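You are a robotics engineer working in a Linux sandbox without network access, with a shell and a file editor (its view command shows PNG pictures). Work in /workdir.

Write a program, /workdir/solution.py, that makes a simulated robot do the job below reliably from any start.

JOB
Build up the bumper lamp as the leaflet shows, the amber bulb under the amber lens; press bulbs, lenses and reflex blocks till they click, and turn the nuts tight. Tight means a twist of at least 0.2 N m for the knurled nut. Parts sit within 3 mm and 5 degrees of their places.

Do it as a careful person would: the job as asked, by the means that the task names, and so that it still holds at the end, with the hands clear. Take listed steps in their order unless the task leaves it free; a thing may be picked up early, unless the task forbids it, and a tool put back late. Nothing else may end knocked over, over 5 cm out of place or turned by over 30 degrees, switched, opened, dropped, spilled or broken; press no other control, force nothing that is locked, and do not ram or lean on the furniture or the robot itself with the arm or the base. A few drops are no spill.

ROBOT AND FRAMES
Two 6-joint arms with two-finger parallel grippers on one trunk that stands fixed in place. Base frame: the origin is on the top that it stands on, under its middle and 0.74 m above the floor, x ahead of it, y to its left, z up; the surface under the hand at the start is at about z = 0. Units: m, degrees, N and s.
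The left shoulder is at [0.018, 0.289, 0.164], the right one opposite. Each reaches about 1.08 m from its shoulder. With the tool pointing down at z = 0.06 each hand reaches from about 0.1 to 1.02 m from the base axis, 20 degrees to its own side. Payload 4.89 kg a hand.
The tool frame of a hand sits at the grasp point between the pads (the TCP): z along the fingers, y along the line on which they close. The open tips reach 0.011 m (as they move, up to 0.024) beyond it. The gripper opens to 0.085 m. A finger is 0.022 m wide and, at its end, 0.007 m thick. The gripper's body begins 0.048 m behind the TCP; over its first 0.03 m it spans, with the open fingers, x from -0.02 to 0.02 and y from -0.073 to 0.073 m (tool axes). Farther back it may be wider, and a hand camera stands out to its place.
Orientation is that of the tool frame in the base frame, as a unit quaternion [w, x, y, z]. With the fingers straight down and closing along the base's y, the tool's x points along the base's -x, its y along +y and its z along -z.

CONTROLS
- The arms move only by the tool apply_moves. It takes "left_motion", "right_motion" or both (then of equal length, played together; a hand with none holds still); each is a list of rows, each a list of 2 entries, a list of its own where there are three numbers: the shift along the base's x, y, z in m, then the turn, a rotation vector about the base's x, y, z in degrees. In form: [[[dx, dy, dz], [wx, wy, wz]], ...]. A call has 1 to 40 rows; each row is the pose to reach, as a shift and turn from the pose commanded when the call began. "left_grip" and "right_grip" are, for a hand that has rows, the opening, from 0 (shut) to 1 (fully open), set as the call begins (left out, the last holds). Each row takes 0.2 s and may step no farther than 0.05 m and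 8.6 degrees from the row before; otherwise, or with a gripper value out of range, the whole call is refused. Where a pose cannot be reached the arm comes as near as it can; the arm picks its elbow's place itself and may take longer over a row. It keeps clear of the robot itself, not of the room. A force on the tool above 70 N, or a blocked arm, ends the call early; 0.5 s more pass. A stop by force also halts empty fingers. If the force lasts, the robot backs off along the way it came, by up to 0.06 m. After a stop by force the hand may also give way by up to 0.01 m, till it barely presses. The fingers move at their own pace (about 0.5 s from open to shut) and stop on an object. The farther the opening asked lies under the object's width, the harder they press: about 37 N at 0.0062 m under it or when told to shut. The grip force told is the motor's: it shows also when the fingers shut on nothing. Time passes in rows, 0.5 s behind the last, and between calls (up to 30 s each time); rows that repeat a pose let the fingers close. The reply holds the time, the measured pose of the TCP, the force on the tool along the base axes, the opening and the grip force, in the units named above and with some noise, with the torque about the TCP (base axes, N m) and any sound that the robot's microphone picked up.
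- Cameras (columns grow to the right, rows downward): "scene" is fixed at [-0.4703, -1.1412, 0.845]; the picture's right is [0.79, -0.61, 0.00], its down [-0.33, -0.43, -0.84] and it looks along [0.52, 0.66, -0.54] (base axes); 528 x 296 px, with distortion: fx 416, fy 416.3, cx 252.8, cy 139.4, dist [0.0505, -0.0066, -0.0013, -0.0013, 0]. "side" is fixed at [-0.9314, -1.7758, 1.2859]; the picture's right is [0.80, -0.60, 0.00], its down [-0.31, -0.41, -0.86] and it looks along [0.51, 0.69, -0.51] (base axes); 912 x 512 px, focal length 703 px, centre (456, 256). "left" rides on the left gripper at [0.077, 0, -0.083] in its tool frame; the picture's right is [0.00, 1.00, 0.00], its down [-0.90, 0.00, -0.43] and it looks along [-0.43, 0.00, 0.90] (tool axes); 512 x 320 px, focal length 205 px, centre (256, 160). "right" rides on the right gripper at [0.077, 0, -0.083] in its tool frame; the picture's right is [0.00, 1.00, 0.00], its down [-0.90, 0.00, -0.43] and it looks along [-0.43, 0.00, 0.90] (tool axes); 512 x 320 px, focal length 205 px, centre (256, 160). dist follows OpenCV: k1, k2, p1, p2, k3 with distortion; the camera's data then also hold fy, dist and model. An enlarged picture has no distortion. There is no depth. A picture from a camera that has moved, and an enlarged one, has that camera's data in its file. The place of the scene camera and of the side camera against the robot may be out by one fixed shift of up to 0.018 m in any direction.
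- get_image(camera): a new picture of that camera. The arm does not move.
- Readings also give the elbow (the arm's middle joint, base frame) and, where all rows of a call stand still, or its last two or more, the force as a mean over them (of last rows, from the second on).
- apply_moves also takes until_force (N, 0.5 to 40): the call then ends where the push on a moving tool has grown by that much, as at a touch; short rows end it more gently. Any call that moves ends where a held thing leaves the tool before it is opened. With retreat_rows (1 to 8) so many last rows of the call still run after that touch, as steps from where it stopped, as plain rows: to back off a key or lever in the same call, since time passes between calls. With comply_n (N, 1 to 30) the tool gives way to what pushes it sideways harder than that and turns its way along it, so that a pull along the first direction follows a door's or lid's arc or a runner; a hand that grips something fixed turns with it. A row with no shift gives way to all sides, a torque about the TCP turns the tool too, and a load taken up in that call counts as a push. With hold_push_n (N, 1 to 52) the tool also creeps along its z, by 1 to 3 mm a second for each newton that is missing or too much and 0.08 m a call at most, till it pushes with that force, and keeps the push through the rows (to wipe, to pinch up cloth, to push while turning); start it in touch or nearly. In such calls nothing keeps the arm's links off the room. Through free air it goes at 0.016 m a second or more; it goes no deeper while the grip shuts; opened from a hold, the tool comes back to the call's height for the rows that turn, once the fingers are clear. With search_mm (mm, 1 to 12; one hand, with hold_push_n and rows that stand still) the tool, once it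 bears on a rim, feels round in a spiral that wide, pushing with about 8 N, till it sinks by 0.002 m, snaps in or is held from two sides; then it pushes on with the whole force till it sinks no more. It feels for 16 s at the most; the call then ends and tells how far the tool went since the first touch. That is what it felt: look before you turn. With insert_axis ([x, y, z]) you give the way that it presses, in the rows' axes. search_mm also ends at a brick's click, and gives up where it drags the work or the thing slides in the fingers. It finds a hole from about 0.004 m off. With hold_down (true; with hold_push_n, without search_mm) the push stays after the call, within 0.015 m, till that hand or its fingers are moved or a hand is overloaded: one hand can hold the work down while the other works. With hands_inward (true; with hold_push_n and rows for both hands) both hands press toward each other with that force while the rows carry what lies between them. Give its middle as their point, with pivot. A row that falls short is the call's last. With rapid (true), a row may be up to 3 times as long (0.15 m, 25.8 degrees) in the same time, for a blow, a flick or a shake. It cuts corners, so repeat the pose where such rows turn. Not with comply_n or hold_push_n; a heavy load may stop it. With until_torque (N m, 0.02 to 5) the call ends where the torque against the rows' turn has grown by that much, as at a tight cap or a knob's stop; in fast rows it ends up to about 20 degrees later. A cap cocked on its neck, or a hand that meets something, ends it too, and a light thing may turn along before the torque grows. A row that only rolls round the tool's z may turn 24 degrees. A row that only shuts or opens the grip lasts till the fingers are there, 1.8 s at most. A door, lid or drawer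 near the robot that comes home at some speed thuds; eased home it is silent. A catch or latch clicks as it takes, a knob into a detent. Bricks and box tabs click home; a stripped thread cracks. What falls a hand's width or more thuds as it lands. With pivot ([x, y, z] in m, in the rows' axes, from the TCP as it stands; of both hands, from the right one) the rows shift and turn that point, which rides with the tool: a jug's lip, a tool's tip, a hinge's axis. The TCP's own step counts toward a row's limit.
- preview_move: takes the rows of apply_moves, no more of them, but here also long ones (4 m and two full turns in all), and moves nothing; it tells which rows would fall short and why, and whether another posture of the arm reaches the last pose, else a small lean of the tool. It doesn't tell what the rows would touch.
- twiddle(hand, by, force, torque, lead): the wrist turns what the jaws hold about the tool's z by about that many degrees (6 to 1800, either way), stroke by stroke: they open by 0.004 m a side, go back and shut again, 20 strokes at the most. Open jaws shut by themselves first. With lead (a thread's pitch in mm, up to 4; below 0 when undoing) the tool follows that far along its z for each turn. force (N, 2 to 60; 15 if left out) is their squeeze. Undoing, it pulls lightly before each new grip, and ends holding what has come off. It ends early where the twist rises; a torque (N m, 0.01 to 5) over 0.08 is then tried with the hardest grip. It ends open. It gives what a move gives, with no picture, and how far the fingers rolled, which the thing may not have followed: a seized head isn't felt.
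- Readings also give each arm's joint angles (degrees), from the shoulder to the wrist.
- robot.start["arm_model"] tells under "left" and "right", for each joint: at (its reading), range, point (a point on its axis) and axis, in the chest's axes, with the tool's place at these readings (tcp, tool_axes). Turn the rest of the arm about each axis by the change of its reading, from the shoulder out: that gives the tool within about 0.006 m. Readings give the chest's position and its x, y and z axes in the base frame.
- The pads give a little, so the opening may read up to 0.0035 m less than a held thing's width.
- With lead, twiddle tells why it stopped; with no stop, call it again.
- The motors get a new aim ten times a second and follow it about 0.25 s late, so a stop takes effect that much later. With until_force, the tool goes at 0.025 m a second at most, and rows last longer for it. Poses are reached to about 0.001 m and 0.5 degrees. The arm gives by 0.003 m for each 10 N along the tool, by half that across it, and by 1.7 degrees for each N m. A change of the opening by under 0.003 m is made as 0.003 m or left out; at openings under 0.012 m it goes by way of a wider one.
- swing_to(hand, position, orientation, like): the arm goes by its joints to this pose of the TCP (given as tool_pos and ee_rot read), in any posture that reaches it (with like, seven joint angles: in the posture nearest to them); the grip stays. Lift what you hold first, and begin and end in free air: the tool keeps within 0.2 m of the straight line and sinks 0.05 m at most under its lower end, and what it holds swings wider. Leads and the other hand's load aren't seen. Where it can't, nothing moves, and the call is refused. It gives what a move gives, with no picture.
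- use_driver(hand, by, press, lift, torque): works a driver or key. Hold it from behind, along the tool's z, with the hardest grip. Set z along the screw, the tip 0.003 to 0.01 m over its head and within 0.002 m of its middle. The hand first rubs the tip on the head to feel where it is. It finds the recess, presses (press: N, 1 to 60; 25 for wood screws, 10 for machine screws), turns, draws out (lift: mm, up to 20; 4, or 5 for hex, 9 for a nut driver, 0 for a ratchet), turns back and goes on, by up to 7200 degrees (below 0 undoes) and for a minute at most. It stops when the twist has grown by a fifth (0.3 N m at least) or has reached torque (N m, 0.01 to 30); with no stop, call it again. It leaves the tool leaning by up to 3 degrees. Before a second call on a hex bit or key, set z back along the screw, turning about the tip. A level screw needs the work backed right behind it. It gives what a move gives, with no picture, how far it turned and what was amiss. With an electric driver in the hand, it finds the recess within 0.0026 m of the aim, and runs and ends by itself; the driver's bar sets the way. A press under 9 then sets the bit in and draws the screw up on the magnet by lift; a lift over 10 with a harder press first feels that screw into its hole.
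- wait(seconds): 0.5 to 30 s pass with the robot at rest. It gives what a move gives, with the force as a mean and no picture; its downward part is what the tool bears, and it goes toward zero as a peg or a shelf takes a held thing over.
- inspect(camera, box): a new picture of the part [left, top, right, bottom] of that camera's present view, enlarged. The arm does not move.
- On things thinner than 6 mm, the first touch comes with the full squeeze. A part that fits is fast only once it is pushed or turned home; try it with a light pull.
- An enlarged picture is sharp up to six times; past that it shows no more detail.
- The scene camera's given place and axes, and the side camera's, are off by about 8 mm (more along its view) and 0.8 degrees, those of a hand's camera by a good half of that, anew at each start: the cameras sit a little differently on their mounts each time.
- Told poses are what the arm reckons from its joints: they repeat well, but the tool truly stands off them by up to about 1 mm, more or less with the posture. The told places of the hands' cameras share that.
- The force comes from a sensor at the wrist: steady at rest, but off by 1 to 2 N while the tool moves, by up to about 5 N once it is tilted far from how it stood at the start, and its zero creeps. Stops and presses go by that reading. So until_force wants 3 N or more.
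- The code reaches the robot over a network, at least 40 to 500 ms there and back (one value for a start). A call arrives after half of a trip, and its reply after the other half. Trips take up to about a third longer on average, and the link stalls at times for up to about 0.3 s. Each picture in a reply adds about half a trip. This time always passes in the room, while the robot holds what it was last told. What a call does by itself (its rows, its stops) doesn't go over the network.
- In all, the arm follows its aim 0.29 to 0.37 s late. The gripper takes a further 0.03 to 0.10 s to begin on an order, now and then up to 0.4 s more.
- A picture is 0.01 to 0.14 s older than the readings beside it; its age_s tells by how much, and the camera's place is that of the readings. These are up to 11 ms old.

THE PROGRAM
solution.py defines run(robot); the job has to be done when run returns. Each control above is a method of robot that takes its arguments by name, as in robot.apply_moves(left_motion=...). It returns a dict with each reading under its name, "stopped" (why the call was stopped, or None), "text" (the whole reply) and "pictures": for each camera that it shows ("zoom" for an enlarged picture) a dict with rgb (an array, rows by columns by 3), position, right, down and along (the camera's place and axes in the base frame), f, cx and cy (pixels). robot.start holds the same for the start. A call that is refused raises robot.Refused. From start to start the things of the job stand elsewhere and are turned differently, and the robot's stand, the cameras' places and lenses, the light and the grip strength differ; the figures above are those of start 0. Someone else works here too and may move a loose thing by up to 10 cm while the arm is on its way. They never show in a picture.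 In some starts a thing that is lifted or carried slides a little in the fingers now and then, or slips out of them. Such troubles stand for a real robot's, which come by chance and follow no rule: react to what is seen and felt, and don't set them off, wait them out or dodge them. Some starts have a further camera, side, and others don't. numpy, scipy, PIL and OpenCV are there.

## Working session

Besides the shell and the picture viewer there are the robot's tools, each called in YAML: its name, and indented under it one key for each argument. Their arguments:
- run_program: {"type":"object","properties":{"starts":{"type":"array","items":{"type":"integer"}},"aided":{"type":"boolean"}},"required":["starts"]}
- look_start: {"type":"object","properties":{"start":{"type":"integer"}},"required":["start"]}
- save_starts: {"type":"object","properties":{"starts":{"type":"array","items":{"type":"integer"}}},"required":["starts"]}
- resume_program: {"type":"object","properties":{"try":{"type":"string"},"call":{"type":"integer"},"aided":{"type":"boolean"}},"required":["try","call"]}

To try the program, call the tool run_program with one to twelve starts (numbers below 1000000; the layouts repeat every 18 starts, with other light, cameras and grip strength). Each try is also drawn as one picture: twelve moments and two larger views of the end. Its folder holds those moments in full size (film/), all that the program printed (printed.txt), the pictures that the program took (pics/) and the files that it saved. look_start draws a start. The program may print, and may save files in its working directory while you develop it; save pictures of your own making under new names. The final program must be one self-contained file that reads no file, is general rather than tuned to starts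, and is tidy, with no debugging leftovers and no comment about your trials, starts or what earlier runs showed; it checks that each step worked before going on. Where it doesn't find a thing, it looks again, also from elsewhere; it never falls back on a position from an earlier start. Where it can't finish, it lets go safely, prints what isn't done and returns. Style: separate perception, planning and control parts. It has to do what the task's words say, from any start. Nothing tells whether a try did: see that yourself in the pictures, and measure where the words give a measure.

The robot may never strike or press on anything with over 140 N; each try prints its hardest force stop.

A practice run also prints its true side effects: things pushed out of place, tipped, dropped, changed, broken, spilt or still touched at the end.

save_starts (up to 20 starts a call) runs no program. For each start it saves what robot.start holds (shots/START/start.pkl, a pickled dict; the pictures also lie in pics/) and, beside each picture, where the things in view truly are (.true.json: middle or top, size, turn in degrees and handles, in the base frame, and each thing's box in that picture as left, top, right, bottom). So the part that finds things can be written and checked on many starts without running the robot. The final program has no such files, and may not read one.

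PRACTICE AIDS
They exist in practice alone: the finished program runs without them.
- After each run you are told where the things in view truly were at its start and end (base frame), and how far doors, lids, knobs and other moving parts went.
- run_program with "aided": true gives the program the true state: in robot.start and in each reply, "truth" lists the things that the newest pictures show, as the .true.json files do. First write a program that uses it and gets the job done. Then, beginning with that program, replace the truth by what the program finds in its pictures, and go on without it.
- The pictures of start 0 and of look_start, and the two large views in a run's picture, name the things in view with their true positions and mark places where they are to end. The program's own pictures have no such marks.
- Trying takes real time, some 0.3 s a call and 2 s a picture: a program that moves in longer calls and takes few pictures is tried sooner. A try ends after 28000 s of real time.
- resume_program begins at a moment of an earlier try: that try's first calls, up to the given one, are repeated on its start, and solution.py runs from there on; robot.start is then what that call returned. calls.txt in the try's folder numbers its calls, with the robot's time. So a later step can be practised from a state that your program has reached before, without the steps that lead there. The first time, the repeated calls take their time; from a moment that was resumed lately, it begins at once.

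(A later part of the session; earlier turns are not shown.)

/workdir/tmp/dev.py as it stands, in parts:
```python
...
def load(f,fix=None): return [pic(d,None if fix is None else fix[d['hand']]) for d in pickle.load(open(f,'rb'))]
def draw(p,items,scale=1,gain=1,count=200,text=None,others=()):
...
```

```bash
cd /workdir && cat src/30_find.py src/40_kin.py src/45_space.py
```

```text
# ======================================================================================
# Perception: finding things
# ======================================================================================

MAP_CELL = 0.004
MAP_POINTS = np.stack(np.meshgrid(np.arange(-0.12, 0.8, MAP_CELL), np.arange(-1.1, 1.1, MAP_CELL), 0.0,
                                  indexing="ij"), axis=-1)[:, :, 0]
ON_BENCH = [0.004, 0.004, 0.001, 0.3, 0.3, 5]


def best_fit(fits):
    return max(fits, key=lambda fit: fit.score * min(1, 2 * fit.seen))


class Survey:
    """Wide pictures of the bench, from which large things are found and small ones are spotted."""

    def __init__(self, pictures, bench):
        self.pictures, self.on_bench = pictures, box_distance(MAP_POINTS, bench) < 0
        self.open = [picture.open_pixels() for picture in pictures]
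        self.bench = [picture.open_pixels(bench) for picture in pictures]
        self.colours = [picture.colours(mask) for picture, mask in zip(pictures, self.bench)]

    def colour_map(self, colour, height, masks, known, margin):
        """For each cell of the map: the share of the pictures that show that colour there."""
        votes, weights = np.zeros((2,) + MAP_POINTS.shape[:2], np.float32)
        points = MAP_POINTS + height * Z
        for picture, mask, colours in zip(self.pictures, masks, self.colours):
            pixels, free = picture.project(points), mask & ~picture.covered(known, margin)
            weight = (picture.eye[2] / np.linalg.norm(points - picture.eye, axis=-1)) ** 4
            votes += weight * look_up((colours[colour] & free).astype(np.float32), pixels)
            weights += weight * look_up(free.astype(np.float32), pixels)
        return votes / (weights + 0.01)

    def likely_poses(self, kind, known, count=3):
        """Where the kind's footprint best matches its colour on the map."""
        rest = kind.rests[0]
        votes = self.colour_map(kind.colour, (rest[2, 3] + kind.half[2]) / 2, self.open, known, 0.002) * self.on_bench
        reach = int(np.hypot(*kind.half[:2]) / MAP_CELL) + 6
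        matches = []
        for yaw in kind.yaws:
            inside = np.zeros((2 * reach + 1,) * 2, np.uint8)
            for at, half in Thing(kind, turn(Z, yaw)).boxes():
                outline = carry(at, corners(half))[:, 1::-1] / MAP_CELL + reach
                cv2.fillConvexPoly(inside, cv2.convexHull(outline.round().astype(np.int32)), 1)
            around = cv2.dilate(inside, np.ones((9, 9), np.uint8)) - inside
            match = cv2.filter2D(votes, -1, inside / inside.sum() - 0.7 * around / around.sum(),
                                 borderType=cv2.BORDER_CONSTANT)
            cell = np.unravel_index(np.argmax(match), match.shape)
            matches.append((match[cell], shift(MAP_POINTS[cell]) @ turn(Z, yaw) @ rest))
        return [at for match, at in sorted(matches, key=lambda m: -m[0])[:count] if match > 0.15]

    def find(self, kind, known, freedom=ON_BENCH):
        """The best fit of a large thing, or None."""
        masks = [mask & ~picture.covered(known) for picture, mask in zip(self.pictures, self.open)]
        if kind is LEAFLET:
            poses = [shift(0.55, y, 0) @ turn(Z, yaw) for y in (-0.27, 0, 0.27) for yaw in range(-120, -59, 4)]
            starts = self._scan(kind, poses, level_grid(0.19, 0.012), masks, 3)
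        else:
            starts = [self._scan(kind, [at], level_grid(0.02 + kind.half[2] / 3, 0.004), masks, 1)[0]
                      for at in self.likely_poses(kind, known)]
        fits = [fit_edges(kind.shape, at, self.showing(at), freedom, 8 * MM, known, looseness=3 * MM) for at in starts]
        return best_fit(fits) if fits else None

    def showing(self, at):
        """The pictures that are nearest to a pose."""
        return sorted(self.pictures, key=lambda p: angle_between(at[:3, 3] - p.eye, p.pose[:3, 2] - Z))[:4]

    def _scan(self, kind, poses, shifts, masks, keep):
        chosen = self.showing(poses[len(poses) // 2])
        return scan_edges(kind.shape, poses, shifts, chosen, [masks[self.pictures.index(p)] for p in chosen], keep)

    def spots(self, known):
        """Places where something small and not yet known lies, the clearest first."""
        votes = ndimage.grey_opening(self.colour_map("odd", 0.012, self.bench, known, 0.004), 3)
        votes = cv2.GaussianBlur(votes, (0, 0), 2)
        peaks = (votes == ndimage.maximum_filter(votes, 9)) & (votes > 0.12)
        return list(MAP_POINTS[peaks][np.argsort(-votes[peaks])] + 0.012 * Z)


def camera_fix(pictures, housing):
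    """How a camera truly sits on its mount, and the housing's pose, from pictures of the housing."""
    def expected(picture, guess):
        return picture.pose @ inverse(picture.told @ from_step(guess[:6])) @ nudge(housing, guess[6:])

    def misses(guess):
        seen = [np.linalg.solve(np.linalg.cholesky(fit.spread + posture), step_between(expected(p, guess), fit.pose))
                for p, fit in zip(pictures, fits) if fit.score > 0.35]
        return np.concatenate(seen + [guess / prior])

    posture = np.diag(np.square([0.25 * MM] * 3 + [0.06] * 3))
    prior = np.array([0.006] * 3 + [1] * 3 + [0.02, 0.02, 0.002, 0.2, 0.2, 3])
    poses = [housing @ turn(Z, yaw) for yaw in (-1.5, 0, 1.5)]
    starts = [scan_edges(HOUSING.shape, poses, level_grid(0.02, 0.0015), [p], [p.open_pixels()], count=200)[0]
              for p in pictures]
    guess = np.zeros(12)
    for reach in (3 * MM, 1 * MM):
        fits = [fit_edges(HOUSING.shape, at, [p], [0.005] * 3 + [1] * 3, reach) for at, p in zip(starts, pictures)]
        guess = least_squares(misses, guess, x_scale=prior, loss="soft_l1").x
        starts = [expected(picture, guess) for picture in pictures]
    agreeing = [fit.score > 0.35 and gap_between(fit.pose, at)[0] < 1.5 * MM for fit, at in zip(fits, starts)]
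    return from_step(guess[:6]), nudge(housing, guess[6:]), sum(agreeing)


def colour_share(thing, picture, mask, others=()):
    """How much of the thing's inner part the picture shows in a mask's colour."""
    points = carry(thing.pose, np.random.default_rng(0).uniform(-0.65, 0.65, (150, 3)) * thing.kind.half)
    points = points[picture.shows(points, others)]
    return float(np.mean(look_up(mask.astype(np.float32), picture.project(points)))) if len(points) else 0.0


def settled_fit(kind, start, pictures, others):
    """Fits a part that lies at rest: flat if the pictures agree with that, else leaning on something."""
    flat = fit_edges(kind.shape, start, pictures, [0.004, 0.004, 0.0005, 0.3, 0.3, 8], 3 * MM, others)
    free = fit_edges(kind.shape, flat.pose, pictures, [0.002, 0.002, 0.002, 8, 8, 5], 3 * MM, others)
    return free if free.score > flat.score + 0.05 else flat


def recognise(picture, spot, kinds, known, bench):
    """The part of one of these kinds that an enlarged picture shows near a spot: (thing, fit) or None."""
    free = picture.open_pixels() & ~picture.covered(known)
    colours = picture.colours(free & picture.open_pixels(bench))
    scale, found = picture.scale(spot), []
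    near = np.linalg.norm(picture.pixels() - picture.project(spot), axis=-1) < 0.045 * scale
    for kind in kinds:
        mask = colours[kind.colour] & free
        least = np.prod(np.sort(kind.half)[:2]) * scale ** 2
        if np.sum(mask & near) < least:
            continue
        dense = cv2.GaussianBlur(cv2.resize(mask.astype(np.float32), None, fx=0.25, fy=0.25), (0, 0),
                                 0.25 * np.mean(kind.half) * scale) * near[::4, ::4]
        pixel = 4 * np.array(np.unravel_index(np.argmax(dense), dense.shape)[::-1]) + 1.5
        poses = [shift(picture.on_level(pixel, rest[2, 3]) * [1, 1, 0]) @ turn(Z, yaw) @ rest
                 for rest in kind.rests for yaw in kind.yaws]
        starts = scan_edges(kind.shape, poses, level_grid(0.014, 0.002), [picture], [free], keep=4, count=70)
        fit = best_fit([settled_fit(kind, at, [picture], known) for at in starts])
        thing = Thing(kind, fit.pose)
        share = colour_share(thing, picture, mask, known)
        found.append((fit.score * min(1, 2 * fit.seen) * min(1, share / 0.4), thing, fit))
    return sorted(found, key=lambda f: -f[0])


# ======================================================================================
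# Planning: the arms and what is in their way
# ======================================================================================

FULL_OPENING = 0.085
PAD_HALF_WIDTH = 0.011
PAD_LENGTH = 0.0375


def fingertip(opening):
    """How far the fingertips stand beyond the TCP; the fingers swing on links as they close."""
    return np.sqrt(0.0575 ** 2 - (opening / 2 - 0.0055) ** 2) - 0.033


def hand_balls(opening):
    """Balls (x, y, z, radius) in the tool frame that make up the gripper and its camera."""
    tip, half = fingertip(opening), opening / 2
    balls = []
    for side in (-1, 1):
        for x, back in itertools.product((-0.0075, 0, 0.0075), np.linspace(0.0035, 0.036, 6)):
            balls.append([x, side * (half + 0.0037), tip - back, 0.0037])
        knuckle = np.array([half + 0.008, tip - 0.044])
        corner = np.array([half + 0.026, tip - 0.050])
        driver = np.array([0.063, -0.068 - 0.24 * opening])
        for a, b, x in ((knuckle, np.array([0.013, -0.077]), 0.012), (corner, driver, 0.007)):
            for t, s in itertools.product(np.linspace(0, 1, 4), (-1, 1)):
                y, z = a + t * (b - a)
                balls.append([s * x, side * y, z, 0.0085])
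    balls += [[0, y, z, 0.021] for y in (-0.02, 0, 0.02) for z in (-0.069, -0.09)]
    balls += [[0, 0, z, 0.04] for z in (-0.12, -0.145)]
    balls += [[0.084, 0, -0.1, 0.021], [0.06, 0, -0.113, 0.012]]
    balls += [[-0.044, y, z, 0.017] for y in (-0.008, 0.008) for z in (-0.096, -0.112)]
    return np.array(balls)


class Chain:
    """Kinematics of one arm. The right arm is the mirror image of the left one."""

    SHOULDER_SIDE, ELBOW_SIDE, WRIST_SIDE = 0.138, 0.007, 0.134
    UPPER, FORE, WRIST, TOOL = 0.425, 0.392, 0.1, 0.242

    def __init__(self, model, chest):
        self.base = np.add(model["point"][0], chest)
        self.mirror = np.array([1.0, np.sign(self.base[1]), 1.0])
        self.low, self.high = np.delete(np.array(model["range"]), 2, axis=0).T

    def _frames(self, joints):
        q = np.radians(np.atleast_2d(joints)).T[:, :, None]
        ahead = np.cos(q[0]) * X - np.sin(q[0]) * Y
        side = np.sin(q[0]) * X + np.cos(q[0]) * Y
        elbow = self.UPPER * (ahead * np.sin(q[1]) + Z * np.cos(q[1]))
        wrist = elbow + self.FORE * (ahead * np.sin(q[1] + q[2]) + Z * np.cos(q[1] + q[2]))
        pitch = q[1] + q[2] - q[3]
        link = ahead * np.cos(pitch) - Z * np.sin(pitch)
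        z = -(Z * np.cos(pitch) + ahead * np.sin(pitch)) * np.sin(q[4]) - side * np.cos(q[4])
        x = -link * np.cos(q[5]) + np.cross(z, link) * np.sin(q[5])
        centre = wrist - self.WRIST_SIDE * side + self.WRIST * link
        return side, elbow, wrist, link, centre, x, z

    def tool(self, joints):
        """Tool poses for rows of six joint angles."""
        *_, centre, x, z = self._frames(joints)
        out = np.tile(np.eye(4), (len(x), 1, 1))
        out[:, :3, 0], out[:, :3, 2] = x * self.mirror, z * self.mirror
        out[:, :3, 1] = np.cross(out[:, :3, 2], out[:, :3, 0])
        out[:, :3, 3] = (centre + self.TOOL * z) * self.mirror + self.base
        return out

    def joints(self, tools, spare=4.0):
        """Joint angles (elbow up, wrist not flipped) for tool poses; NaN where there are none."""
        tools = np.reshape(tools, (-1, 4, 4))
        x, z = tools[:, :3, 0] * self.mirror, tools[:, :3, 2] * self.mirror
        centre = (tools[:, :3, 3] - self.base) * self.mirror - self.TOOL * z

        def dot(a, b):
            return np.sum(a * b, axis=1)

        with np.errstate(invalid="ignore"):
            out = np.sqrt(centre[:, 0] ** 2 + centre[:, 1] ** 2 - self.WRIST_SIDE ** 2)
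            q1 = -np.arctan2(centre[:, 1], centre[:, 0]) - np.arctan2(self.WRIST_SIDE, out)
            ahead = np.cos(q1)[:, None] * X - np.sin(q1)[:, None] * Y
            side = np.sin(q1)[:, None] * X + np.cos(q1)[:, None] * Y
            q5 = np.arccos(-dot(z, side))
            pitch = np.arctan2(-dot(z, ahead), -z[:, 2])
            link = ahead * np.cos(pitch)[:, None] - Z * np.sin(pitch)[:, None]
            q6 = np.arctan2(dot(x, np.cross(z, link)), -dot(x, link))
            u, v = out - self.WRIST * np.cos(pitch), centre[:, 2] + self.WRIST * np.sin(pitch)
            q3 = np.arccos((u * u + v * v - self.UPPER ** 2 - self.FORE ** 2) / (2 * self.UPPER * self.FORE))
            q2 = np.arctan2(u, v) - np.arctan2(self.FORE * np.sin(q3), self.UPPER + self.FORE * np.cos(q3))
            q = np.degrees(np.c_[q1, q2, q3, q2 + q3 - pitch, q5, q6])
            fine = np.all((q > self.low + spare) & (q < self.high - spare), axis=1)
            fine &= (q[:, 2] > 18) & (q[:, 4] > 20) & (q[:, 4] < 160) & (out > 0.05)
        q[~fine] = np.nan
        return q

    def rods(self, joints):
        """The arm's links as rods with round ends: (starts, ends, radii), from the foot out."""
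        side, elbow, wrist, link, centre, _, z = self._frames(joints)
        hub, bend = np.zeros_like(side), wrist - self.WRIST_SIDE * side
        rods = [(hub - 0.15 * Z, hub - 0.14 * Z, 0.078),
                (hub - 0.12 * Z, hub + 0.025 * Z, 0.064),
                (hub, hub - 0.16 * side, 0.064),
                (hub - self.SHOULDER_SIDE * side, elbow - self.SHOULDER_SIDE * side, 0.056),
                (elbow - 0.02 * side, elbow - 0.16 * side, 0.062),
                (elbow - self.ELBOW_SIDE * side, wrist - self.ELBOW_SIDE * side, 0.044),
                (wrist + 0.015 * side, bend, 0.044),
                (bend - 0.02 * link, centre, 0.044),
                (centre - 0.02 * z, centre + 0.08 * z, 0.044)]
        starts, ends, radii = zip(*rods)
        return (np.stack(starts, 1) * self.mirror + self.base,
                np.stack(ends, 1) * self.mirror + self.base, np.array(radii))


def rod_distance(points, starts, ends, radii):
    """Distances (..., point, rod) from points (..., point, 3) to rods (..., rod, 3)."""
    along = (ends - starts)[..., None, :, :]
    offset = points[..., :, None, :] - starts[..., None, :, :]
    t = np.clip(np.sum(offset * along, -1) / np.sum(along * along, -1), 0, 1)
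    return np.linalg.norm(offset - t[..., None] * along, axis=-1) - radii


def box_distance(points, box):
    """Signed distances from points to a box given as (pose, half sizes)."""
    beyond = np.abs((points - box[0][:3, 3]) @ box[0][:3, :3]) - box[1]
    return np.linalg.norm(np.maximum(beyond, 0), axis=-1) + np.minimum(beyond.max(axis=-1), 0)


MAST_RODS = (np.array([[0, 0, 0.0], [0, 0, 0.1], [-0.075, 0, 0.085]]),
             np.array([[0, 0, 0.03], [-0.2, 0, 1.0], [0.055, 0, 0.085]]), np.array([0.055, 0.026, 0.036]))
FREE_GAP = 0.012


def hand_rods(tool):
    """A generous outline of a gripper, for the other arm to avoid."""
    starts = carry(tool, [[0, 0, -0.14], [0, -0.05, -0.05], [0, -0.035, 0], [-0.04, 0, -0.1]])
    ends = carry(tool, [[0, 0, -0.07], [0, 0.05, -0.05], [0, 0.035, 0], [0.085, 0, -0.1]])
    return starts, ends, np.array([0.042, 0.035, 0.028, 0.028])


class Space:
    """Where one arm may go while the other stands still."""

    def __init__(self, chain, other_chain, other_joints, boxes):
        self.chain, self.boxes = chain, list(boxes)
        starts, ends, radii = other_chain.rods(other_joints)
        hand = hand_rods(other_chain.tool(other_joints)[0])
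        self.rods = (np.r_[starts[0], hand[0], MAST_RODS[0]], np.r_[ends[0], hand[1], MAST_RODS[1]],
                     np.r_[radii + 0.02, hand[2] + 0.03, MAST_RODS[2] + 0.008])

    def gaps(self, joints, balls):
        """For rows of joint angles: the least room to things, and the least room to the robot."""
        joints = np.atleast_2d(joints)
        tools = self.chain.tool(joints)
        hand = np.einsum("nij,bj->nbi", tools[:, :3, :3], balls[:, :3]) + tools[:, None, :3, 3]
        starts, ends, radii = self.chain.rods(joints)
        counts = (0, 0, 3, 8, 3, 8, 4, 3, 3)
        link = np.repeat(np.arange(len(counts)), counts)
        t = np.concatenate([np.linspace(0, 1, n) for n in counts])[:, None]
        points = np.concatenate([hand, starts[:, link] * (1 - t) + ends[:, link] * t], axis=1)
        size = np.r_[balls[:, 3], radii[link]]
        padded = size + np.r_[np.zeros(len(balls)), np.full(len(link), 0.012)]

        lowest = points[..., 2] - padded
        things = lowest.min(axis=1)
        for box in self.boxes:
            reach = np.abs(box[0][:3, :3]) @ box[1]
            near = lowest < box[0][2, 3] + reach[2] + 0.04
            for axis in (0, 1):
                near &= np.abs(points[..., axis] - box[0][axis, 3]) < reach[axis] + padded + 0.04
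            rows, cols = np.nonzero(near)
            np.minimum.at(things, rows, box_distance(points[rows, cols], box) - padded[cols])

        robot = (rod_distance(points, *self.rods).min(axis=2) - size).min(axis=1)
        far_end = np.r_[np.ones(len(balls), bool), link >= 7]
        own = rod_distance(points[:, far_end], starts[:, :4], ends[:, :4], radii[:4]).min(axis=2)
        fore = rod_distance(hand, starts[:, 5:6], ends[:, 5:6], radii[5:6])[..., 0] - balls[:, 3]
        own = np.minimum((own - size[far_end]).min(axis=1), fore.min(axis=1))
        return things, np.minimum(robot, own - 0.026)

    def room(self, tools, balls):
        """Like gaps, for tool poses; far below zero where the arm cannot reach them."""
        joints = self.chain.joints(tools)
        fine = ~np.isnan(joints[:, 0])
        things, robot = np.full((2, len(joints)), -1.0)
        if fine.any():
            things[fine], robot[fine] = self.gaps(joints[fine], balls)
        return things, robot

    def route(self, start, goal, balls):
        """Joint angles to pass on a free way from start to goal, or None."""
        things, robot = self.gaps([start, goal], balls)
        need = np.minimum(FREE_GAP, things - 0.002), np.minimum(0.01, robot - 0.003)

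        def free(a, b):
            way = np.linspace(a, b, int(np.max(np.abs(b - a) / [1.2, 1.2, 1.5, 3, 3, 5])) + 2)
            tcp = self.chain.tool(np.r_[[start, goal], way])[:, :3, 3]
            away = np.linalg.norm(tcp[2:, None] - tcp[:2], axis=2)
            for gap, least, full in zip(self.gaps(way, balls), need, (FREE_GAP, 0.01)):
                if np.any(gap < np.minimum(full, (least + 0.1 * away).min(axis=1))):
                    return False
            return True

        def raised(joints, height):
            tool = shift(0, 0, height) @ self.chain.tool(joints)[0]
            return self.chain.joints(tool)[0]

        if free(start, goal):
            return [start, goal]
        for up, down in sorted(itertools.product((0, 0.04, 0.09, 0.16), repeat=2), key=sum)[1:]:
            way = [start, raised(start, up), raised(goal, down), goal]
            if not np.isnan(way).any() and all(free(a, b) for a, b in zip(way, way[1:])):
                return way
        return self._searched_route(start, goal, balls, free)

    def _searched_route(self, start, goal, balls, free):
        """Grows a tree of free moves from each end until the two meet."""
        chance = np.random.default_rng(0)
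        trees = [[[start]], [[goal]]]
        low = np.maximum(self.chain.low + 5, [np.minimum(start, goal)[0] - 25, -35, 50, 30, 45, -170])
        high = np.minimum(self.chain.high - 5, [np.maximum(start, goal)[0] + 25, 45, 145, 150, 135, 170])

        def nearest(tree, joints):
            return min(tree, key=lambda way: np.sum(np.abs(way[-1] - joints) * [3, 3, 3, 1, 1, 0.3]))

        for k in range(500):
            way = nearest(trees[k % 2], sample := chance.uniform(low, high))
            joints = way[-1] + (sample - way[-1]) * chance.uniform(0.15, 1)
            if self.chain.tool(joints)[0, 2, 2] > -0.4 or not free(way[-1], joints):
                continue
            trees[k % 2].append(way + [joints])
            rest = nearest(trees[1 - k % 2], joints)
            if free(joints, rest[-1]):
                way = way + [joints] + rest[::-1]
                return shortened(way if k % 2 == 0 else way[::-1], free)
        return None


def shortened(way, free):
    out, here = [way[0]], 0
    while here < len(way) - 1:
        here = next(k for k in range(len(way) - 1, here, -1) if k == here + 1 or free(way[here], way[k]))
        out.append(way[here])
    return out
```

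```bash
cd /workdir && cat src/50_world.py src/60_control.py src/65_rig.py
```

```text
class World:
    """What is known of the work station."""

    def __init__(self):
        self.things = []
        self.housing = None
        self.unexplored = [(shift(0.62, 0, 0.135), np.array([0.24, 1.2, 0.135])),
                           (shift(0.3, 0, 0), np.array([0.5, 1.2, 0.06]))]

    def bench(self):
        """The bench top as a box; the housing is bolted to its middle."""
        if self.housing is None:
            return shift(0.3, 0, 0), np.array([0.32, 0.55, 0.1])
        return self.housing.pose @ shift(0, -0.075, 0), np.array([0.79, 0.385, 0.1])

    def boxes(self, without=()):
        """Everything to keep clear of: the wall, the tall stock along it and the things."""
        wall = shift(0.66, 0, 0) @ turn(Z, 90) if self.housing is None else self.housing.pose @ shift(0, -0.46, 0)
        fixed = [(wall @ shift(0, -0.1, 0), np.array([1.2, 0.1, 0.62])), (wall, np.array([1.2, 0.082, 0.21]))]
        return fixed + self.unexplored + [box for thing in self.others(*without) for box in thing.boxes()]

    def others(self, *things):
        return [thing for thing in self.things if thing not in things]

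    def missing(self):
        return [kind for kind, count in KIT.items() if sum(thing.kind is kind for thing in self.things) < count]


def viewpoint(point, distance, yaw, pitch):
    """The tool pose whose camera sees a point from that far, looking along yaw and pitch from straight down."""
    tool = tool_at([0, 0, 0], yaw, 17.5 - pitch)
    camera = tool @ CAMERA_MOUNT @ turn(X, 8)
    return shift(point - distance * camera[:3, 2] - camera[:3, 3]) @ tool


# ======================================================================================
# Control
# ======================================================================================

ROW_STRIDE, ROW_SWING, ROWS_PER_CALL = 0.045, 8.0, 40


class Arm:
    """One arm with its gripper and camera."""

    def __init__(self, robot, hand, readings):
        self.robot, self.hand, self.readings = robot, hand, readings
        self.chain = Chain(robot.start["arm_model"][hand], robot.start["chest position"])
        self.aim = self.tool
        self.grip = self.opening
        self.camera_fix, self.focal = np.eye(4), robot.start["pictures"][hand]["f"]
        self.side = self.chain.mirror[1]
        self.waiting_pose = self.mirrored(0.22, 0.82, 0.33, 70, 22)

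    def mirrored(self, x, y, z, yaw, lean):
        """A pose given for the left arm, as this arm takes it."""
        return tool_at([x, self.side * y, z], self.side * yaw, lean)

    @property
    def tool(self):
        w, x, y, z = self.readings[self.hand + "_ee_rot"]
        return pose(Rotation.from_quat([x, y, z, w]).as_matrix(), self.readings[self.hand + "_tool_pos"])

    @property
    def joints(self):
        return np.delete(np.array(self.readings[self.hand + "_joint angles"], float), 2)

    @property
    def opening(self):
        return self.readings[self.hand + "_opening"]

    @property
    def force(self):
        return np.array(self.readings[self.hand + "_force"])

    def note(self, reply):
        self.readings.update(reply)
        return reply

    def rows(self, poses):
        steps = np.array([step_between(self.aim, p) for p in poses])
        for k in range(1, len(steps)):
            angle = np.linalg.norm(steps[k, 3:])
            if angle > 90 and steps[k, 3:] @ steps[k - 1, 3:] < 0:
                steps[k, 3:] *= 1 - 360 / angle
        return [[step[:3].tolist(), step[3:].tolist()] for step in steps]

    def play(self, poses, grip=None, **options):
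        """Runs one call through the poses. The aim is what the next call's rows start from."""
        if grip is not None:
            self.grip = grip
            options[self.hand + "_grip"] = float(np.clip(grip / FULL_OPENING, 0, 1))
        reply = self.note(self.robot.apply_moves(**{self.hand + "_motion": self.rows(poses)}, **options))
        if reply["stopped"] or "hold_push_n" in options or "comply_n" in options:
            self.aim = self.tool
        else:
            self.aim = poses[-1]
        return reply

    def follow(self, poses, grip=None):
        """Moves through free air."""
        while poses:
            count = 1
            while count < min(len(poses), ROWS_PER_CALL) and gap_between(self.aim, poses[count])[1] < 160:
                count += 1
            reply = self.play(poses[:count], grip)
            poses, grip = poses[count:], None
            if reply["stopped"]:
                raise Trouble(f"the {self.hand} arm was stopped: {reply['stopped']}")
            lag = step_between(self.aim, self.tool)
            if np.linalg.norm(lag[:3]) > 0.006 or np.linalg.norm(lag[3:]) > 3:
                self.aim = self.tool
                raise Trouble(f"the {self.hand} arm fell short by {np.linalg.norm(lag[:3]):.3f} m")
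            self.aim = nudge(self.aim, 0.3 * lag)

    def go(self, target, grip=None, stride=ROW_STRIDE):
        self.follow(line_of_poses(self.aim, target, stride, ROW_SWING), grip)

    def along(self, way):
        """Tool poses, one a row, that take the arm through the listed joint angles."""
        fine = np.concatenate([np.linspace(a, b, int(np.max(np.abs(b - a)) / 0.5) + 2)[1:]
                               for a, b in zip(way, way[1:])])
        tools, ends = self.chain.tool(fine), {tuple(joints) for joints in way}
        poses, last, last_joints = [], self.aim, way[0]
        for k, tool in enumerate(tools[:-1]):
            far, angle = gap_between(last, tools[k + 1])
            if (far > ROW_STRIDE or angle > ROW_SWING or tuple(fine[k]) in ends
                    or np.max(np.abs(fine[k + 1] - last_joints)) > 10):
                poses.append(tool)
                last, last_joints = tool, fine[k]
        return poses + [tools[-1]]

    def in_reach(self, poses):
        picked = np.unique(np.linspace(0, len(poses) - 1, ROWS_PER_CALL).round().astype(int))
        rows = self.rows(poses)
        reply = self.robot.preview_move(**{self.hand + "_motion": [rows[k] for k in picked]})
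        return "fall short" not in reply["text"]


class Rig:
    """Both arms and the ways to move and look with them. One arm works while the other waits aside."""

    def __init__(self, robot, world):
        self.robot, self.world, self.readings = robot, world, dict(robot.start)
        self.arms = [Arm(robot, hand, self.readings) for hand in HANDS]

    def other(self, arm):
        return self.arms[1 - self.arms.index(arm)]

    def space(self, arm, without=(), planned=True):
        """The arm's free space: with the other arm where it is, or where it is planned to wait."""
        other = self.other(arm)
        joints = other.chain.joints(other.waiting_pose)[0] if planned else other.joints
        return Space(arm.chain, other.chain, joints, self.world.boxes(without))

    def drive(self, arm, target, grip=None, load=np.zeros((0, 4)), without=()):
        """Takes the tool to a pose by a free way."""
        balls = np.r_[hand_balls(max(arm.opening, grip or 0)), load]
        goal = arm.chain.joints(target)[0]
        way = None if np.isnan(goal[0]) else self.space(arm, without, False).route(arm.joints, goal, balls)
        if way is None:
            raise Trouble(f"no free way for the {arm.hand} arm")
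        arm.follow(arm.along(way), grip)

    def stand_aside(self, arm):
        if gap_between(arm.tool, arm.waiting_pose)[0] > 0.01:
            self.drive(arm, arm.waiting_pose)

    def travel(self, arm, target, **options):
        self.stand_aside(self.other(arm))
        self.drive(arm, target, **options)

    def rods(self, arm, joints, other_joints):
        other = self.other(arm)
        groups = [[part[0] if part.ndim == 3 else part for part in a.chain.rods(q)]
                  for a, q in ((arm, joints), (other, other_joints))]
        return [np.concatenate(part) for part in zip(*groups, hand_rods(other.chain.tool(other_joints)[0]), MAST_RODS)]

    def view(self, arm, tool):
        """What the arm's camera would see from a tool pose."""
        other = self.other(arm)
        rods = self.rods(arm, arm.chain.joints(tool)[0], other.chain.joints(other.waiting_pose)[0])
        return View(tool @ CAMERA_MOUNT @ arm.camera_fix, arm.focal, tool, arm.opening, rods)

    def viewpoints(self, arm, points, distance, directions, without=()):
        """Those poses for (yaw, pitch) directions that the arm can take and that show the points."""
        tools = [viewpoint(np.mean(points, axis=0), distance, *direction) for direction in directions]
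        things, robot = self.space(arm).room(tools, hand_balls(FULL_OPENING))
        for tool, fine in zip(tools, (things > 0.015) & (robot > 0.005)):
            if fine and self.view(arm, tool).shows(points, self.world.others(*without)).mean() > 0.85:
                yield tool

    def picture(self, arm, around=None):
        """A picture from the arm's camera; enlarged to the points, if any are given."""
        if around is None:
            data = self.robot.get_image(camera=arm.hand)["pictures"][arm.hand]
        else:
            view = View(arm.tool @ CAMERA_MOUNT @ arm.camera_fix, arm.focal, arm.tool, arm.opening, None)
            pixels = view.project(around).clip(0, WIDE_SIZE)
            low, high = pixels.min(axis=0), pixels.max(axis=0)
            size = WIDE_SIZE * np.clip(np.max((high - low) / WIDE_SIZE), 1 / 6, 0.99)
            low = np.clip((low + high - size) / 2, 0, WIDE_SIZE - size)
            box = np.r_[low, low + size].round().astype(int).tolist()
            data = self.robot.inspect(camera=arm.hand, box=box)["pictures"]["zoom"]
        rods = self.rods(arm, arm.joints, self.other(arm).joints)
        return Picture(data, arm.camera_fix, arm.hand, arm.tool, arm.opening, rods)
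```

```bash
cd /workdir && cat src/70_scout.py exp/common.py exp/explore.py tmp/dev.py tmp/truth.py
```

```text
SURVEY_POSES = (((0.36, 0.14, 0.34, 0, 30), (0.42, 0.16, 0.34, 0, -3), (0.42, 0.56, 0.34, 0, -3),
                 (0.36, 0.62, 0.34, 0, 30), (0.22, 0.82, 0.33, 70, 22)),
                ((0.3, -0.05, 0.34, -30, 28), (0.36, 0.36, 0.34, -20, 15), (0.36, 0.76, 0.33, -30, 20),
                 (0.08, 0.8, 0.3, 80, 25)))
HOUSING_VIEWS = ((0, 0), (0, 32), (55, 22), (-55, 22), (90, 35), (-90, 35), (0, -20), (30, 30), (-30, 30),
                 (120, 25), (-120, 25))
ALL_ROUND = [(yaw, pitch) for pitch in (22, 8, 35) for yaw in (0, 35, -35, 70, -70, 110, -110, 150, -150)]


class Scout:
    """Looks about with the hands' cameras and keeps the world up to date."""

    def __init__(self, rig):
        self.rig, self.world = rig, rig.world

    def wide_pictures(self, poses):
        pictures = []
        for arm in sorted(self.rig.arms, key=lambda arm: -gap_between(arm.tool, arm.waiting_pose)[0]):
            for values in poses:
                try:
                    self.rig.travel(arm, arm.mirrored(*values))
                except Trouble:
                    continue
                pictures.append(self.rig.picture(arm))
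        return pictures

    def explore(self):
        """Finds the housing and the leaflet, calibrates the cameras, then finds all the rest."""
        world, pictures = self.world, []
        for poses in SURVEY_POSES:
            pictures += self.wide_pictures(poses)
            survey = Survey(pictures, world.bench())
            fits = [survey.find(kind, []) for kind in (HOUSING, LEAFLET)]
            if all(fit and fit.score > 0.4 for fit in fits):
                break
        else:
            raise Trouble("the housing or the leaflet was not found")
        world.housing = Thing(HOUSING, fits[0].pose)
        world.things = [world.housing, Thing(LEAFLET, fits[1].pose)]
        world.unexplored = world.unexplored[1:] + [(world.housing.pose @ shift(0, -0.4, 0), np.array([1.2, 0.08, 0.11]))]
        for arm in self.rig.arms[::-1]:
            self.calibrate(arm)
        for picture in pictures:
            picture.pose = picture.told @ self.rig.arms[HANDS.index(picture.hand)].camera_fix
        survey = Survey(pictures, world.bench())
        world.things = [world.housing]
        for kind in (LEAFLET, BEZEL) + PROPS:
            fit = survey.find(kind, world.things, [0.004, 0.004, 0.004, 2, 6, 5] if kind is BEZEL else ON_BENCH)
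            note(kind.name, fit and (round(fit.score, 2), to_step(fit.pose)))
            if fit and fit.score > 0.3:
                world.things.append(Thing(kind, fit.pose))
        self.identify(survey)
        world.unexplored = []

    def calibrate(self, arm):
        housing, pictures = self.world.housing, []
        points = carry(housing.pose, rectangle(0.11, 0.045, 0.03))
        for tool in self.rig.viewpoints(arm, points, 0.24, HOUSING_VIEWS, [housing]):
            self.rig.travel(arm, tool)
            pictures.append(self.rig.picture(arm, carry(housing.pose, corners([0.125, 0.055, 0.015], 0.02 * Z))))
            if len(pictures) >= 6:
                fix, at, agreeing = camera_fix(pictures, housing.pose)
                note("calibration", arm.hand, to_step(fix), to_step(at), agreeing)
                keep("calibration", pictures)
                if agreeing >= 5:
                    arm.camera_fix, arm.housing, housing.pose = fix, at, at
                    return
        raise Trouble(f"the {arm.hand} camera could not be calibrated")

    def go_and_see(self, points, distance, directions=ALL_ROUND, without=(), arms=None):
        """Takes a camera to where it shows the points. Returns its arm, or None if neither can."""
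        middle = np.mean(points, axis=0)
        for arm in arms or sorted(self.rig.arms, key=lambda arm: np.linalg.norm(arm.tool[:2, 3] - middle[:2])):
            for tool in itertools.islice(self.rig.viewpoints(arm, points, distance, directions, without), 3):
                try:
                    self.rig.travel(arm, tool)
                    return arm
                except Trouble:
                    continue
        return None

    def identify(self, survey):
        """Looks closely at the survey's spots until no part is missing."""
        world, visited, arm = self.world, [], None
        while world.missing():
            spots = [spot for spot in survey.spots(world.things)
                     if all(np.linalg.norm(spot - other) > 0.015 for other in visited)]
            if not spots:
                return
            near = [spot for spot in spots[:len(world.missing()) + 4] if arm and self.sees_well(arm, spot)]
            if not near:
                near = spots[:1]
                arm = self.go_and_see(near[0] + ring(0.02, 0, 8), 0.32)
            for spot in near:
                visited.append(spot)
                if arm:
                    picture = self.rig.picture(arm, spot + corners([0.045, 0.045, 0.01]))
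                    found = recognise(picture, spot, world.missing(), world.things, world.bench())
                    note("spot", spot, [(round(s, 2), t.kind.name) for s, t, f in found])
                    keep("spot", [picture], spot=spot, known=[(t.kind.name, t.pose) for t in world.things])
                    if found and found[0][0] > 0.35:
                        world.things.append(found[0][1])

    def sees_well(self, arm, spot):
        view = self.rig.view(arm, arm.tool)
        return (angle_between(view.eye - spot, Z) < 42
                and view.shows(spot + ring(0.035, 0, 8), self.world.things).mean() > 0.8)
import pickle, time
KEPT=[]
T0=time.time()
def dump(obj,name):
    pickle.dump(obj,open(name,'wb'))
def pd(p):
    d=dict(p.__dict__)
    return {k:d[k] for k in('rgb','told','pose','f','centre','hand','tool','opening','rods','size')}
def keep(name,pictures,**extra):
    for p in pictures: KEPT.append(dict(pd(p),name=name,**extra))
LOG=open('log.txt','w')
def _fmt(x):
    if isinstance(x,np.ndarray):
        if x.shape==(4,4): x=to_step(x)
        if x.shape==(6,): return '['+' '.join('%.1f'%v for v in x*[1e3,1e3,1e3,1,1,1])+']'
        return '['+' '.join('%.4g'%v for v in x.ravel())+']'
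    if isinstance(x,(tuple,list)): return '('+' '.join(_fmt(v) for v in x)+')'
    if isinstance(x,(float,np.floating)): return '%.4g'%x
    return str(x)
def note(*a):
    LOG.write('%4.0f '%(time.time()-T0)+' '.join(_fmt(x) for x in a)+'\n'); LOG.flush()
def begin(robot):
    world=World(); rig=Rig(robot,world)
    for arm in rig.arms:
        t=arm.tool.copy(); t[2,3]=max(t[2,3],0.35); arm.go(t)
    return rig
def run(robot):
    rig=begin(robot); scout=Scout(rig); world=rig.world
    try:
        scout.explore()
        note('missing',[k.name for k in world.missing()])
        for t in list(world.things):
            if t.kind in LENSES.values() or (t.kind is BLOCK):
                note(t.kind.name,t.pose)
                for e in((-1,1) if t.kind is not BLOCK else (1,)):
                    d=-e*t.pose[:3,2 if t.kind is not BLOCK else 0]; yaw=np.degrees(np.arctan2(d[1],d[0]))
                    face=carry(t.pose,rectangle(.02,.01,e*.027))
                    arm=scout.go_and_see(face,0.22,[(yaw+a,p) for a in(0,25,-25,45,-45) for p in(45,35)],[t])
                    if arm: keep('end',[rig.picture(arm,t.corners(0.005))],kind=t.kind.name,at=t.pose,e=e)
    finally:
        dump(KEPT,'kept.pkl'); dump([(t.kind.name,t.pose) for t in world.things],'things.pkl')
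        note('end')
import sys,pickle,glob,time; sys.path[:0]=['/workdir','/workdir/tmp']
from lib import *
import lib
from mont import mont
np.set_printoptions(precision=2,suppress=True,linewidth=200)
U=np.array([1e3,1e3,1e3,1,1,1])
def pic(d,fix=None):
    t=d['told']
    p=Picture(dict(rgb=d['rgb'],right=t[:3,0],down=t[:3,1],along=t[:3,2],position=t[:3,3],f=d['f'],cx=d['centre'][0]+.5,cy=d['centre'][1]+.5),np.eye(4),d['hand'],d['tool'],d['opening'],d['rods'])
    p.pose=d['pose'] if fix is None else p.told@fix
    p.name=d.get('name'); p.extra=d
    return p
def load(f,fix=None): return [pic(d,None if fix is None else fix[d['hand']]) for d in pickle.load(open(f,'rb'))]
def draw(p,items,scale=1,gain=1,count=200,text=None,others=()):
    im=np.clip(p.rgb[:,:,::-1]*float(gain),0,255).astype(np.uint8)
    if scale!=1: im=cv2.resize(im,None,fx=scale,fy=scale,interpolation=cv2.INTER_CUBIC)
    im=np.ascontiguousarray(im)
    for sh,at in items:
        pts,n,t=edge_points(sh,at,p,count); pts=pts[p.shows(pts,others)]
        for u in p.project(pts): cv2.circle(im,tuple((((u+.5)*scale-.5)*16).round().astype(int).tolist()),12,(0,255,0),-1,cv2.LINE_AA,4)
    if text: cv2.putText(im,text,(3,14),0,0.5,(0,255,255),1)
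    return im
import json,pickle,numpy as np
def truth(s):
    th={}
    for c in ['scene','side','left','right']:
        try: t=json.load(open(f'/workdir/shots/{s}/pics/000_{c}.true.json'))
        except: continue
        for x in t['things']:
            th[(x['name'],tuple(x['centre']))]=x
    return sorted(th.values(),key=lambda x:x['name'])
if __name__=='__main__':
  import matplotlib
```

```bash
cd /workdir && cat runs/012_start7/log.txt && cat tmp/mont.py && ls runs runs/012_start7 shots tmp && cat > tmp/ends.py <<'E'
from dev import *
P=load('/workdir/runs/012_start7/kept.pkl')
E=[p for p in P if p.name=='end']
print(len(E),[(p.extra['kind'],p.extra['e'],p.rgb.shape) for p in E])
ims=[draw(p,[],text=p.extra['kind']+' %d'%p.extra['e']) for p in E]
cv2.imwrite('/workdir/tmp/ends.png',np.vstack([np.hstack(ims[i:i+3]+[np.zeros_like(ims[0])]*(3-len(ims[i:i+3]))) for i in range(0,len(ims),3)]))
E
cd tmp && python3 ends.py
```

```text
  51 calibration right [0.2 0.3 1.6 -0.1 0.2 0.1] [249.6 -49.4 -0.0 0.1 0.1 90.0] 6
  72 calibration left [-1.7 -3.7 -5.8 -0.0 -0.3 0.2] [249.7 -50.5 -0.4 0.1 0.1 89.8] 6
  76 leaflet (0.93 [571.6 -47.1 2.8 0.1 -0.2 -92.9])
  77 bezel (0.92 [417.5 -90.0 12.6 9.3 8.0 92.1])
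  77 parts box (0.93 [647.1 -569.2 -1.0 0.2 -0.0 94.1])
  78 bulb stand (0.62 [419.0 206.0 -0.5 0.1 0.0 84.6])
  79 bezel rest (0.91 [370.4 -49.6 -1.2 0.1 -0.1 89.9])
  86 spot [0.372 -0.312 0.012] ((0.92 red lens) (0.49 reflex block))
  88 spot [0.264 -0.316 0.012] ((1 reflex block) (0 reflector))
  89 spot [0.444 -0.488 0.012] ((0.79 nut))
  99 spot [0.228 -0.492 0.012] ((0.87 amber lens) (0.26 amber bulb))
 101 spot [0.316 -0.584 0.012] ((0.99 reflex block) (0 reflector))
 102 spot [0.264 -0.388 0.012] ((0.82 nut))
 109 spot [0.004 -0.28 0.012] ((0.87 white lens) (0.45 reflector) (0.19 clear bulb))
 116 spot [0.136 0.244 0.012] ((0.57 reflector) (0.19 clear bulb))
 118 spot [0.048 0.24 0.012] ((0.78 reflector))
 120 spot [0.236 0.212 0.012] ((0.98 clear bulb) (0.17 reflector))
 126 spot [0.316 0.316 0.012] ((0.77 reflector) (0.04 clear bulb))
 128 spot [0.376 0.228 0.012] ((0.75 clear bulb))
 132 spot [0.332 0.112 0.012] ((0.65 amber bulb))
 132 missing ()
 132 red lens [373.4 -313.1 19.5 67.6 76.7 73.2]
 137 reflex block [262.8 -316.7 12.9 -0.0 -0.0 72.0]
 139 amber lens [230.9 -497.4 21.7 87.6 6.0 7.5]
 143 reflex block [317.3 -584.4 12.9 0.4 -3.7 9.8]
 145 white lens [21.2 -266.6 21.4 92.1 5.6 8.3]
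 148 end
import sys,cv2,numpy as np,os
def mont(files,cols=3,out='/workdir/tmp/a.png',scale=1.0,label=True):
    ims=[]
    for f in files:
        im=cv2.imread(f) if isinstance(f,str) else f
        if scale!=1: im=cv2.resize(im,None,fx=scale,fy=scale,interpolation=cv2.INTER_CUBIC if scale>1 else cv2.INTER_AREA)
        if label and isinstance(f,str): cv2.putText(im,os.path.basename(f)[:-4],(3,14),0,0.5,(0,255,255),1)
        ims.append(im)
    H=max(i.shape[0] for i in ims);W=max(i.shape[1] for i in ims)
    rows=(len(ims)+cols-1)//cols
    o=np.zeros((rows*H,cols*W,3),np.uint8)
    for k,i in enumerate(ims): o[k//cols*H:k//cols*H+i.shape[0],k%cols*W:k%cols*W+i.shape[1]]=i
    cv2.imwrite(out,o)
if __name__=='__main__':
    mont(sys.argv[4:],int(sys.argv[2]),sys.argv[1],float(sys.argv[3]))
runs:
002_start1
003_start0
004_start0
005_start0
006_start0
007_start0
008_start0
009_start1
010_start2
011_start10
011_start11
011_start15
011_start16
011_start31
011_start4
011_start50
011_start6
011_start7
011_start8
011_start9
012_start7

runs/012_start7:
calls.txt
film
film.png
kept.pkl
log.txt
pics
printed.txt
solution.py
things.pkl

shots:
0
1
10
11
12
13
14
15
16
17
2
3
4
5
6
7
8
9

tmp:
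a.png
b.png
big.py
cstat.py
dev.py
dimfit.py
fix1.pkl
h3.pkl
hfit.py
hfit2.py
hfit3.py
hfit4.py
m0.png
m1.png
mont.py
pfit.py
pfit2.py
propfit.py
rfit.py
sc.py
tri.py
truth.py
7 [('red lens', -1, (320, 512, 3)), ('red lens', 1, (320, 512, 3)), ('reflex block', 1, (320, 512, 3)), ('amber lens', -1, (320, 512, 3)), ('amber lens', 1, (320, 512, 3)), ('reflex block', 1, (320, 512, 3)), ('white lens', -1, (320, 512, 3))]
```

View /workdir/start0/pics/000_side.png

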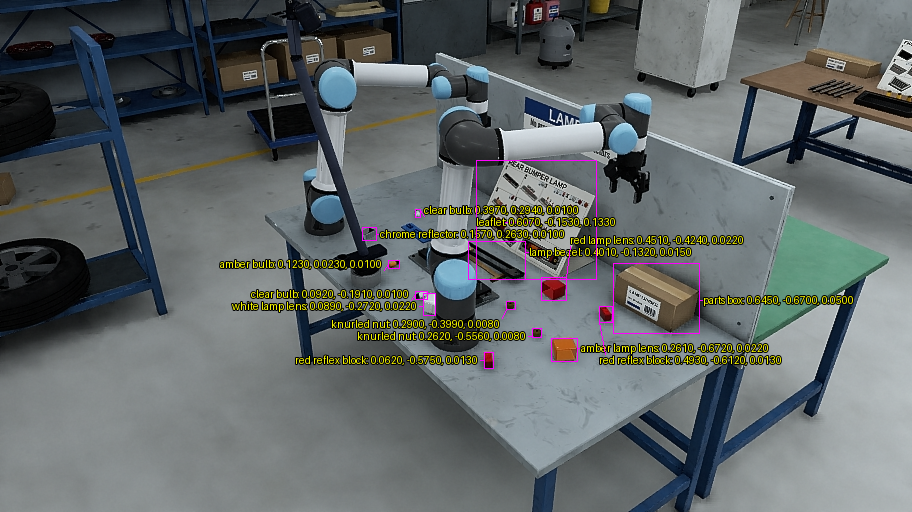

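View /workdir/tmp/ends.png

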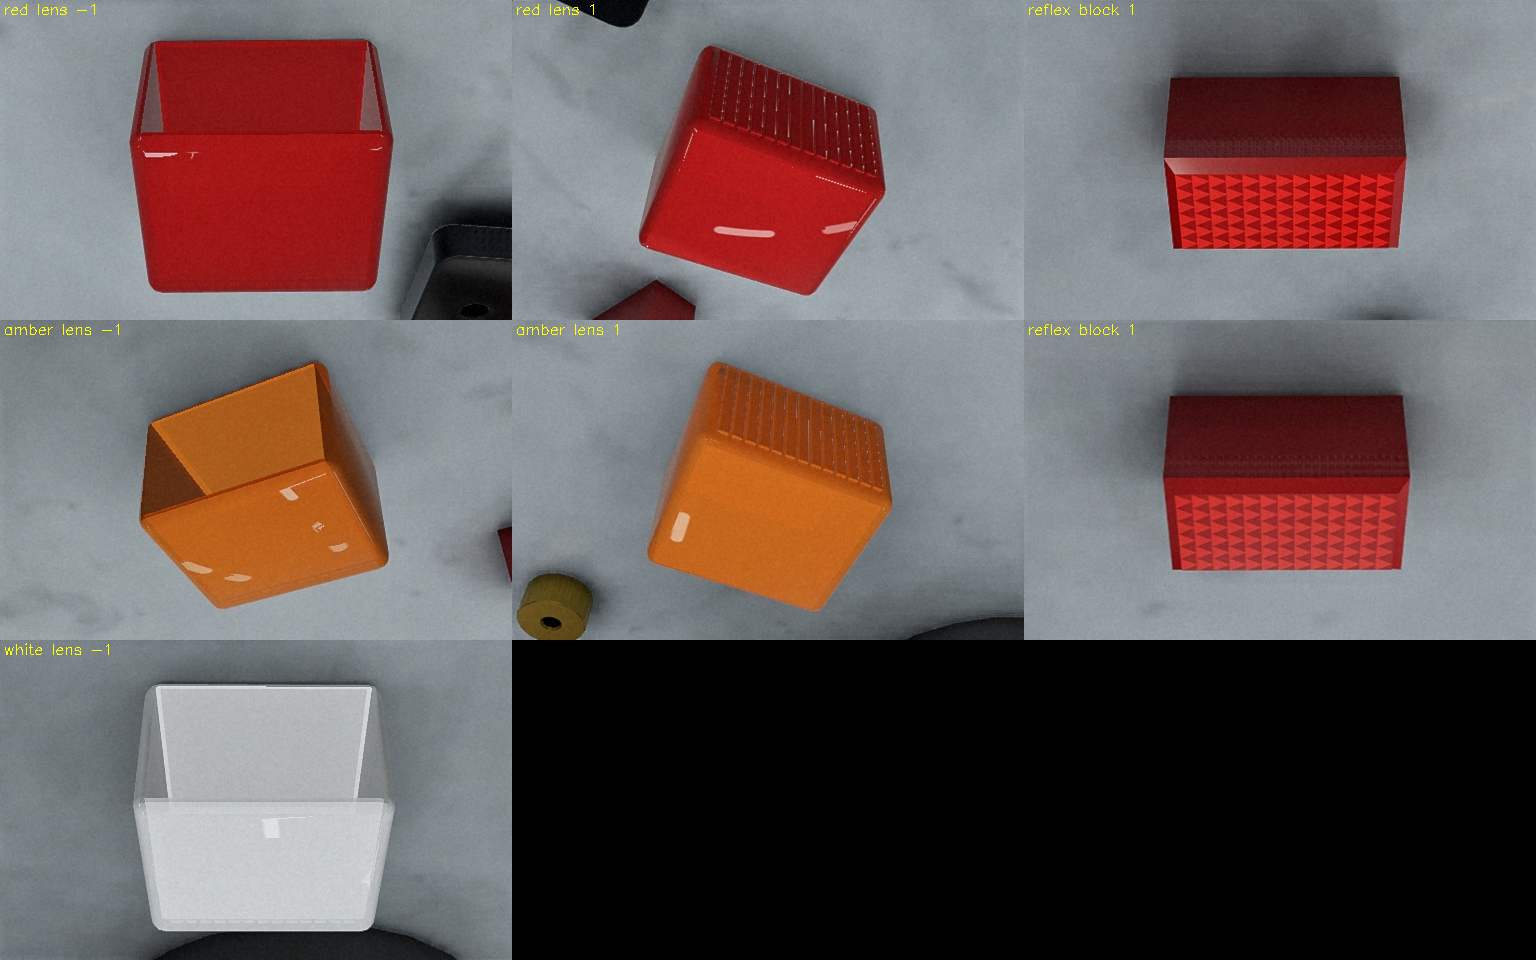

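```bash
cd /workdir && ls pics | head -30; ls runs/00[2-9]*/pics | head -80; cat runs/012_start7/calls.txt | tail -5
```

```text
runs/002_start1/pics:
000_left.json
000_left.png
000_right.json
000_right.png
000_scene.json
000_scene.png
000_side.json
000_side.png

runs/003_start0/pics:
000_left.json
000_left.png
000_right.json
000_right.png
000_scene.json
000_scene.png
000_side.json
000_side.png
001_zoom.json
001_zoom.png
005_right.json
005_right.png
006_zoom.json
006_zoom.png
007_zoom.json
007_zoom.png

runs/004_start0/pics:
000_left.json
000_left.png
000_right.json
000_right.png
000_scene.json
000_scene.png
000_side.json
000_side.png
005_zoom.json
005_zoom.png
006_zoom.json
006_zoom.png
009_zoom.json
009_zoom.png
011_zoom.json
011_zoom.png
014_zoom.json
014_zoom.png
016_zoom.json
016_zoom.png
017_zoom.json
017_zoom.png
020_zoom.json
020_zoom.png
022_zoom.json
022_zoom.png
025_zoom.json
025_zoom.png
027_zoom.json
027_zoom.png
031_zoom.json
031_zoom.png
034_zoom.json
034_zoom.png
036_zoom.json
036_zoom.png
039_zoom.json
039_zoom.png
041_zoom.json
041_zoom.png
044_zoom.json
044_zoom.png

runs/005_start0/pics:
000_left.json
000_left.png
000_right.json
000_right.png
000_scene.json
000_scene.png
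000_side.json
80 197.0 s inspect
81 199.8 s apply_moves
82 200.0 s inspect
83 204.1 s apply_moves
84 204.3 s inspect
```

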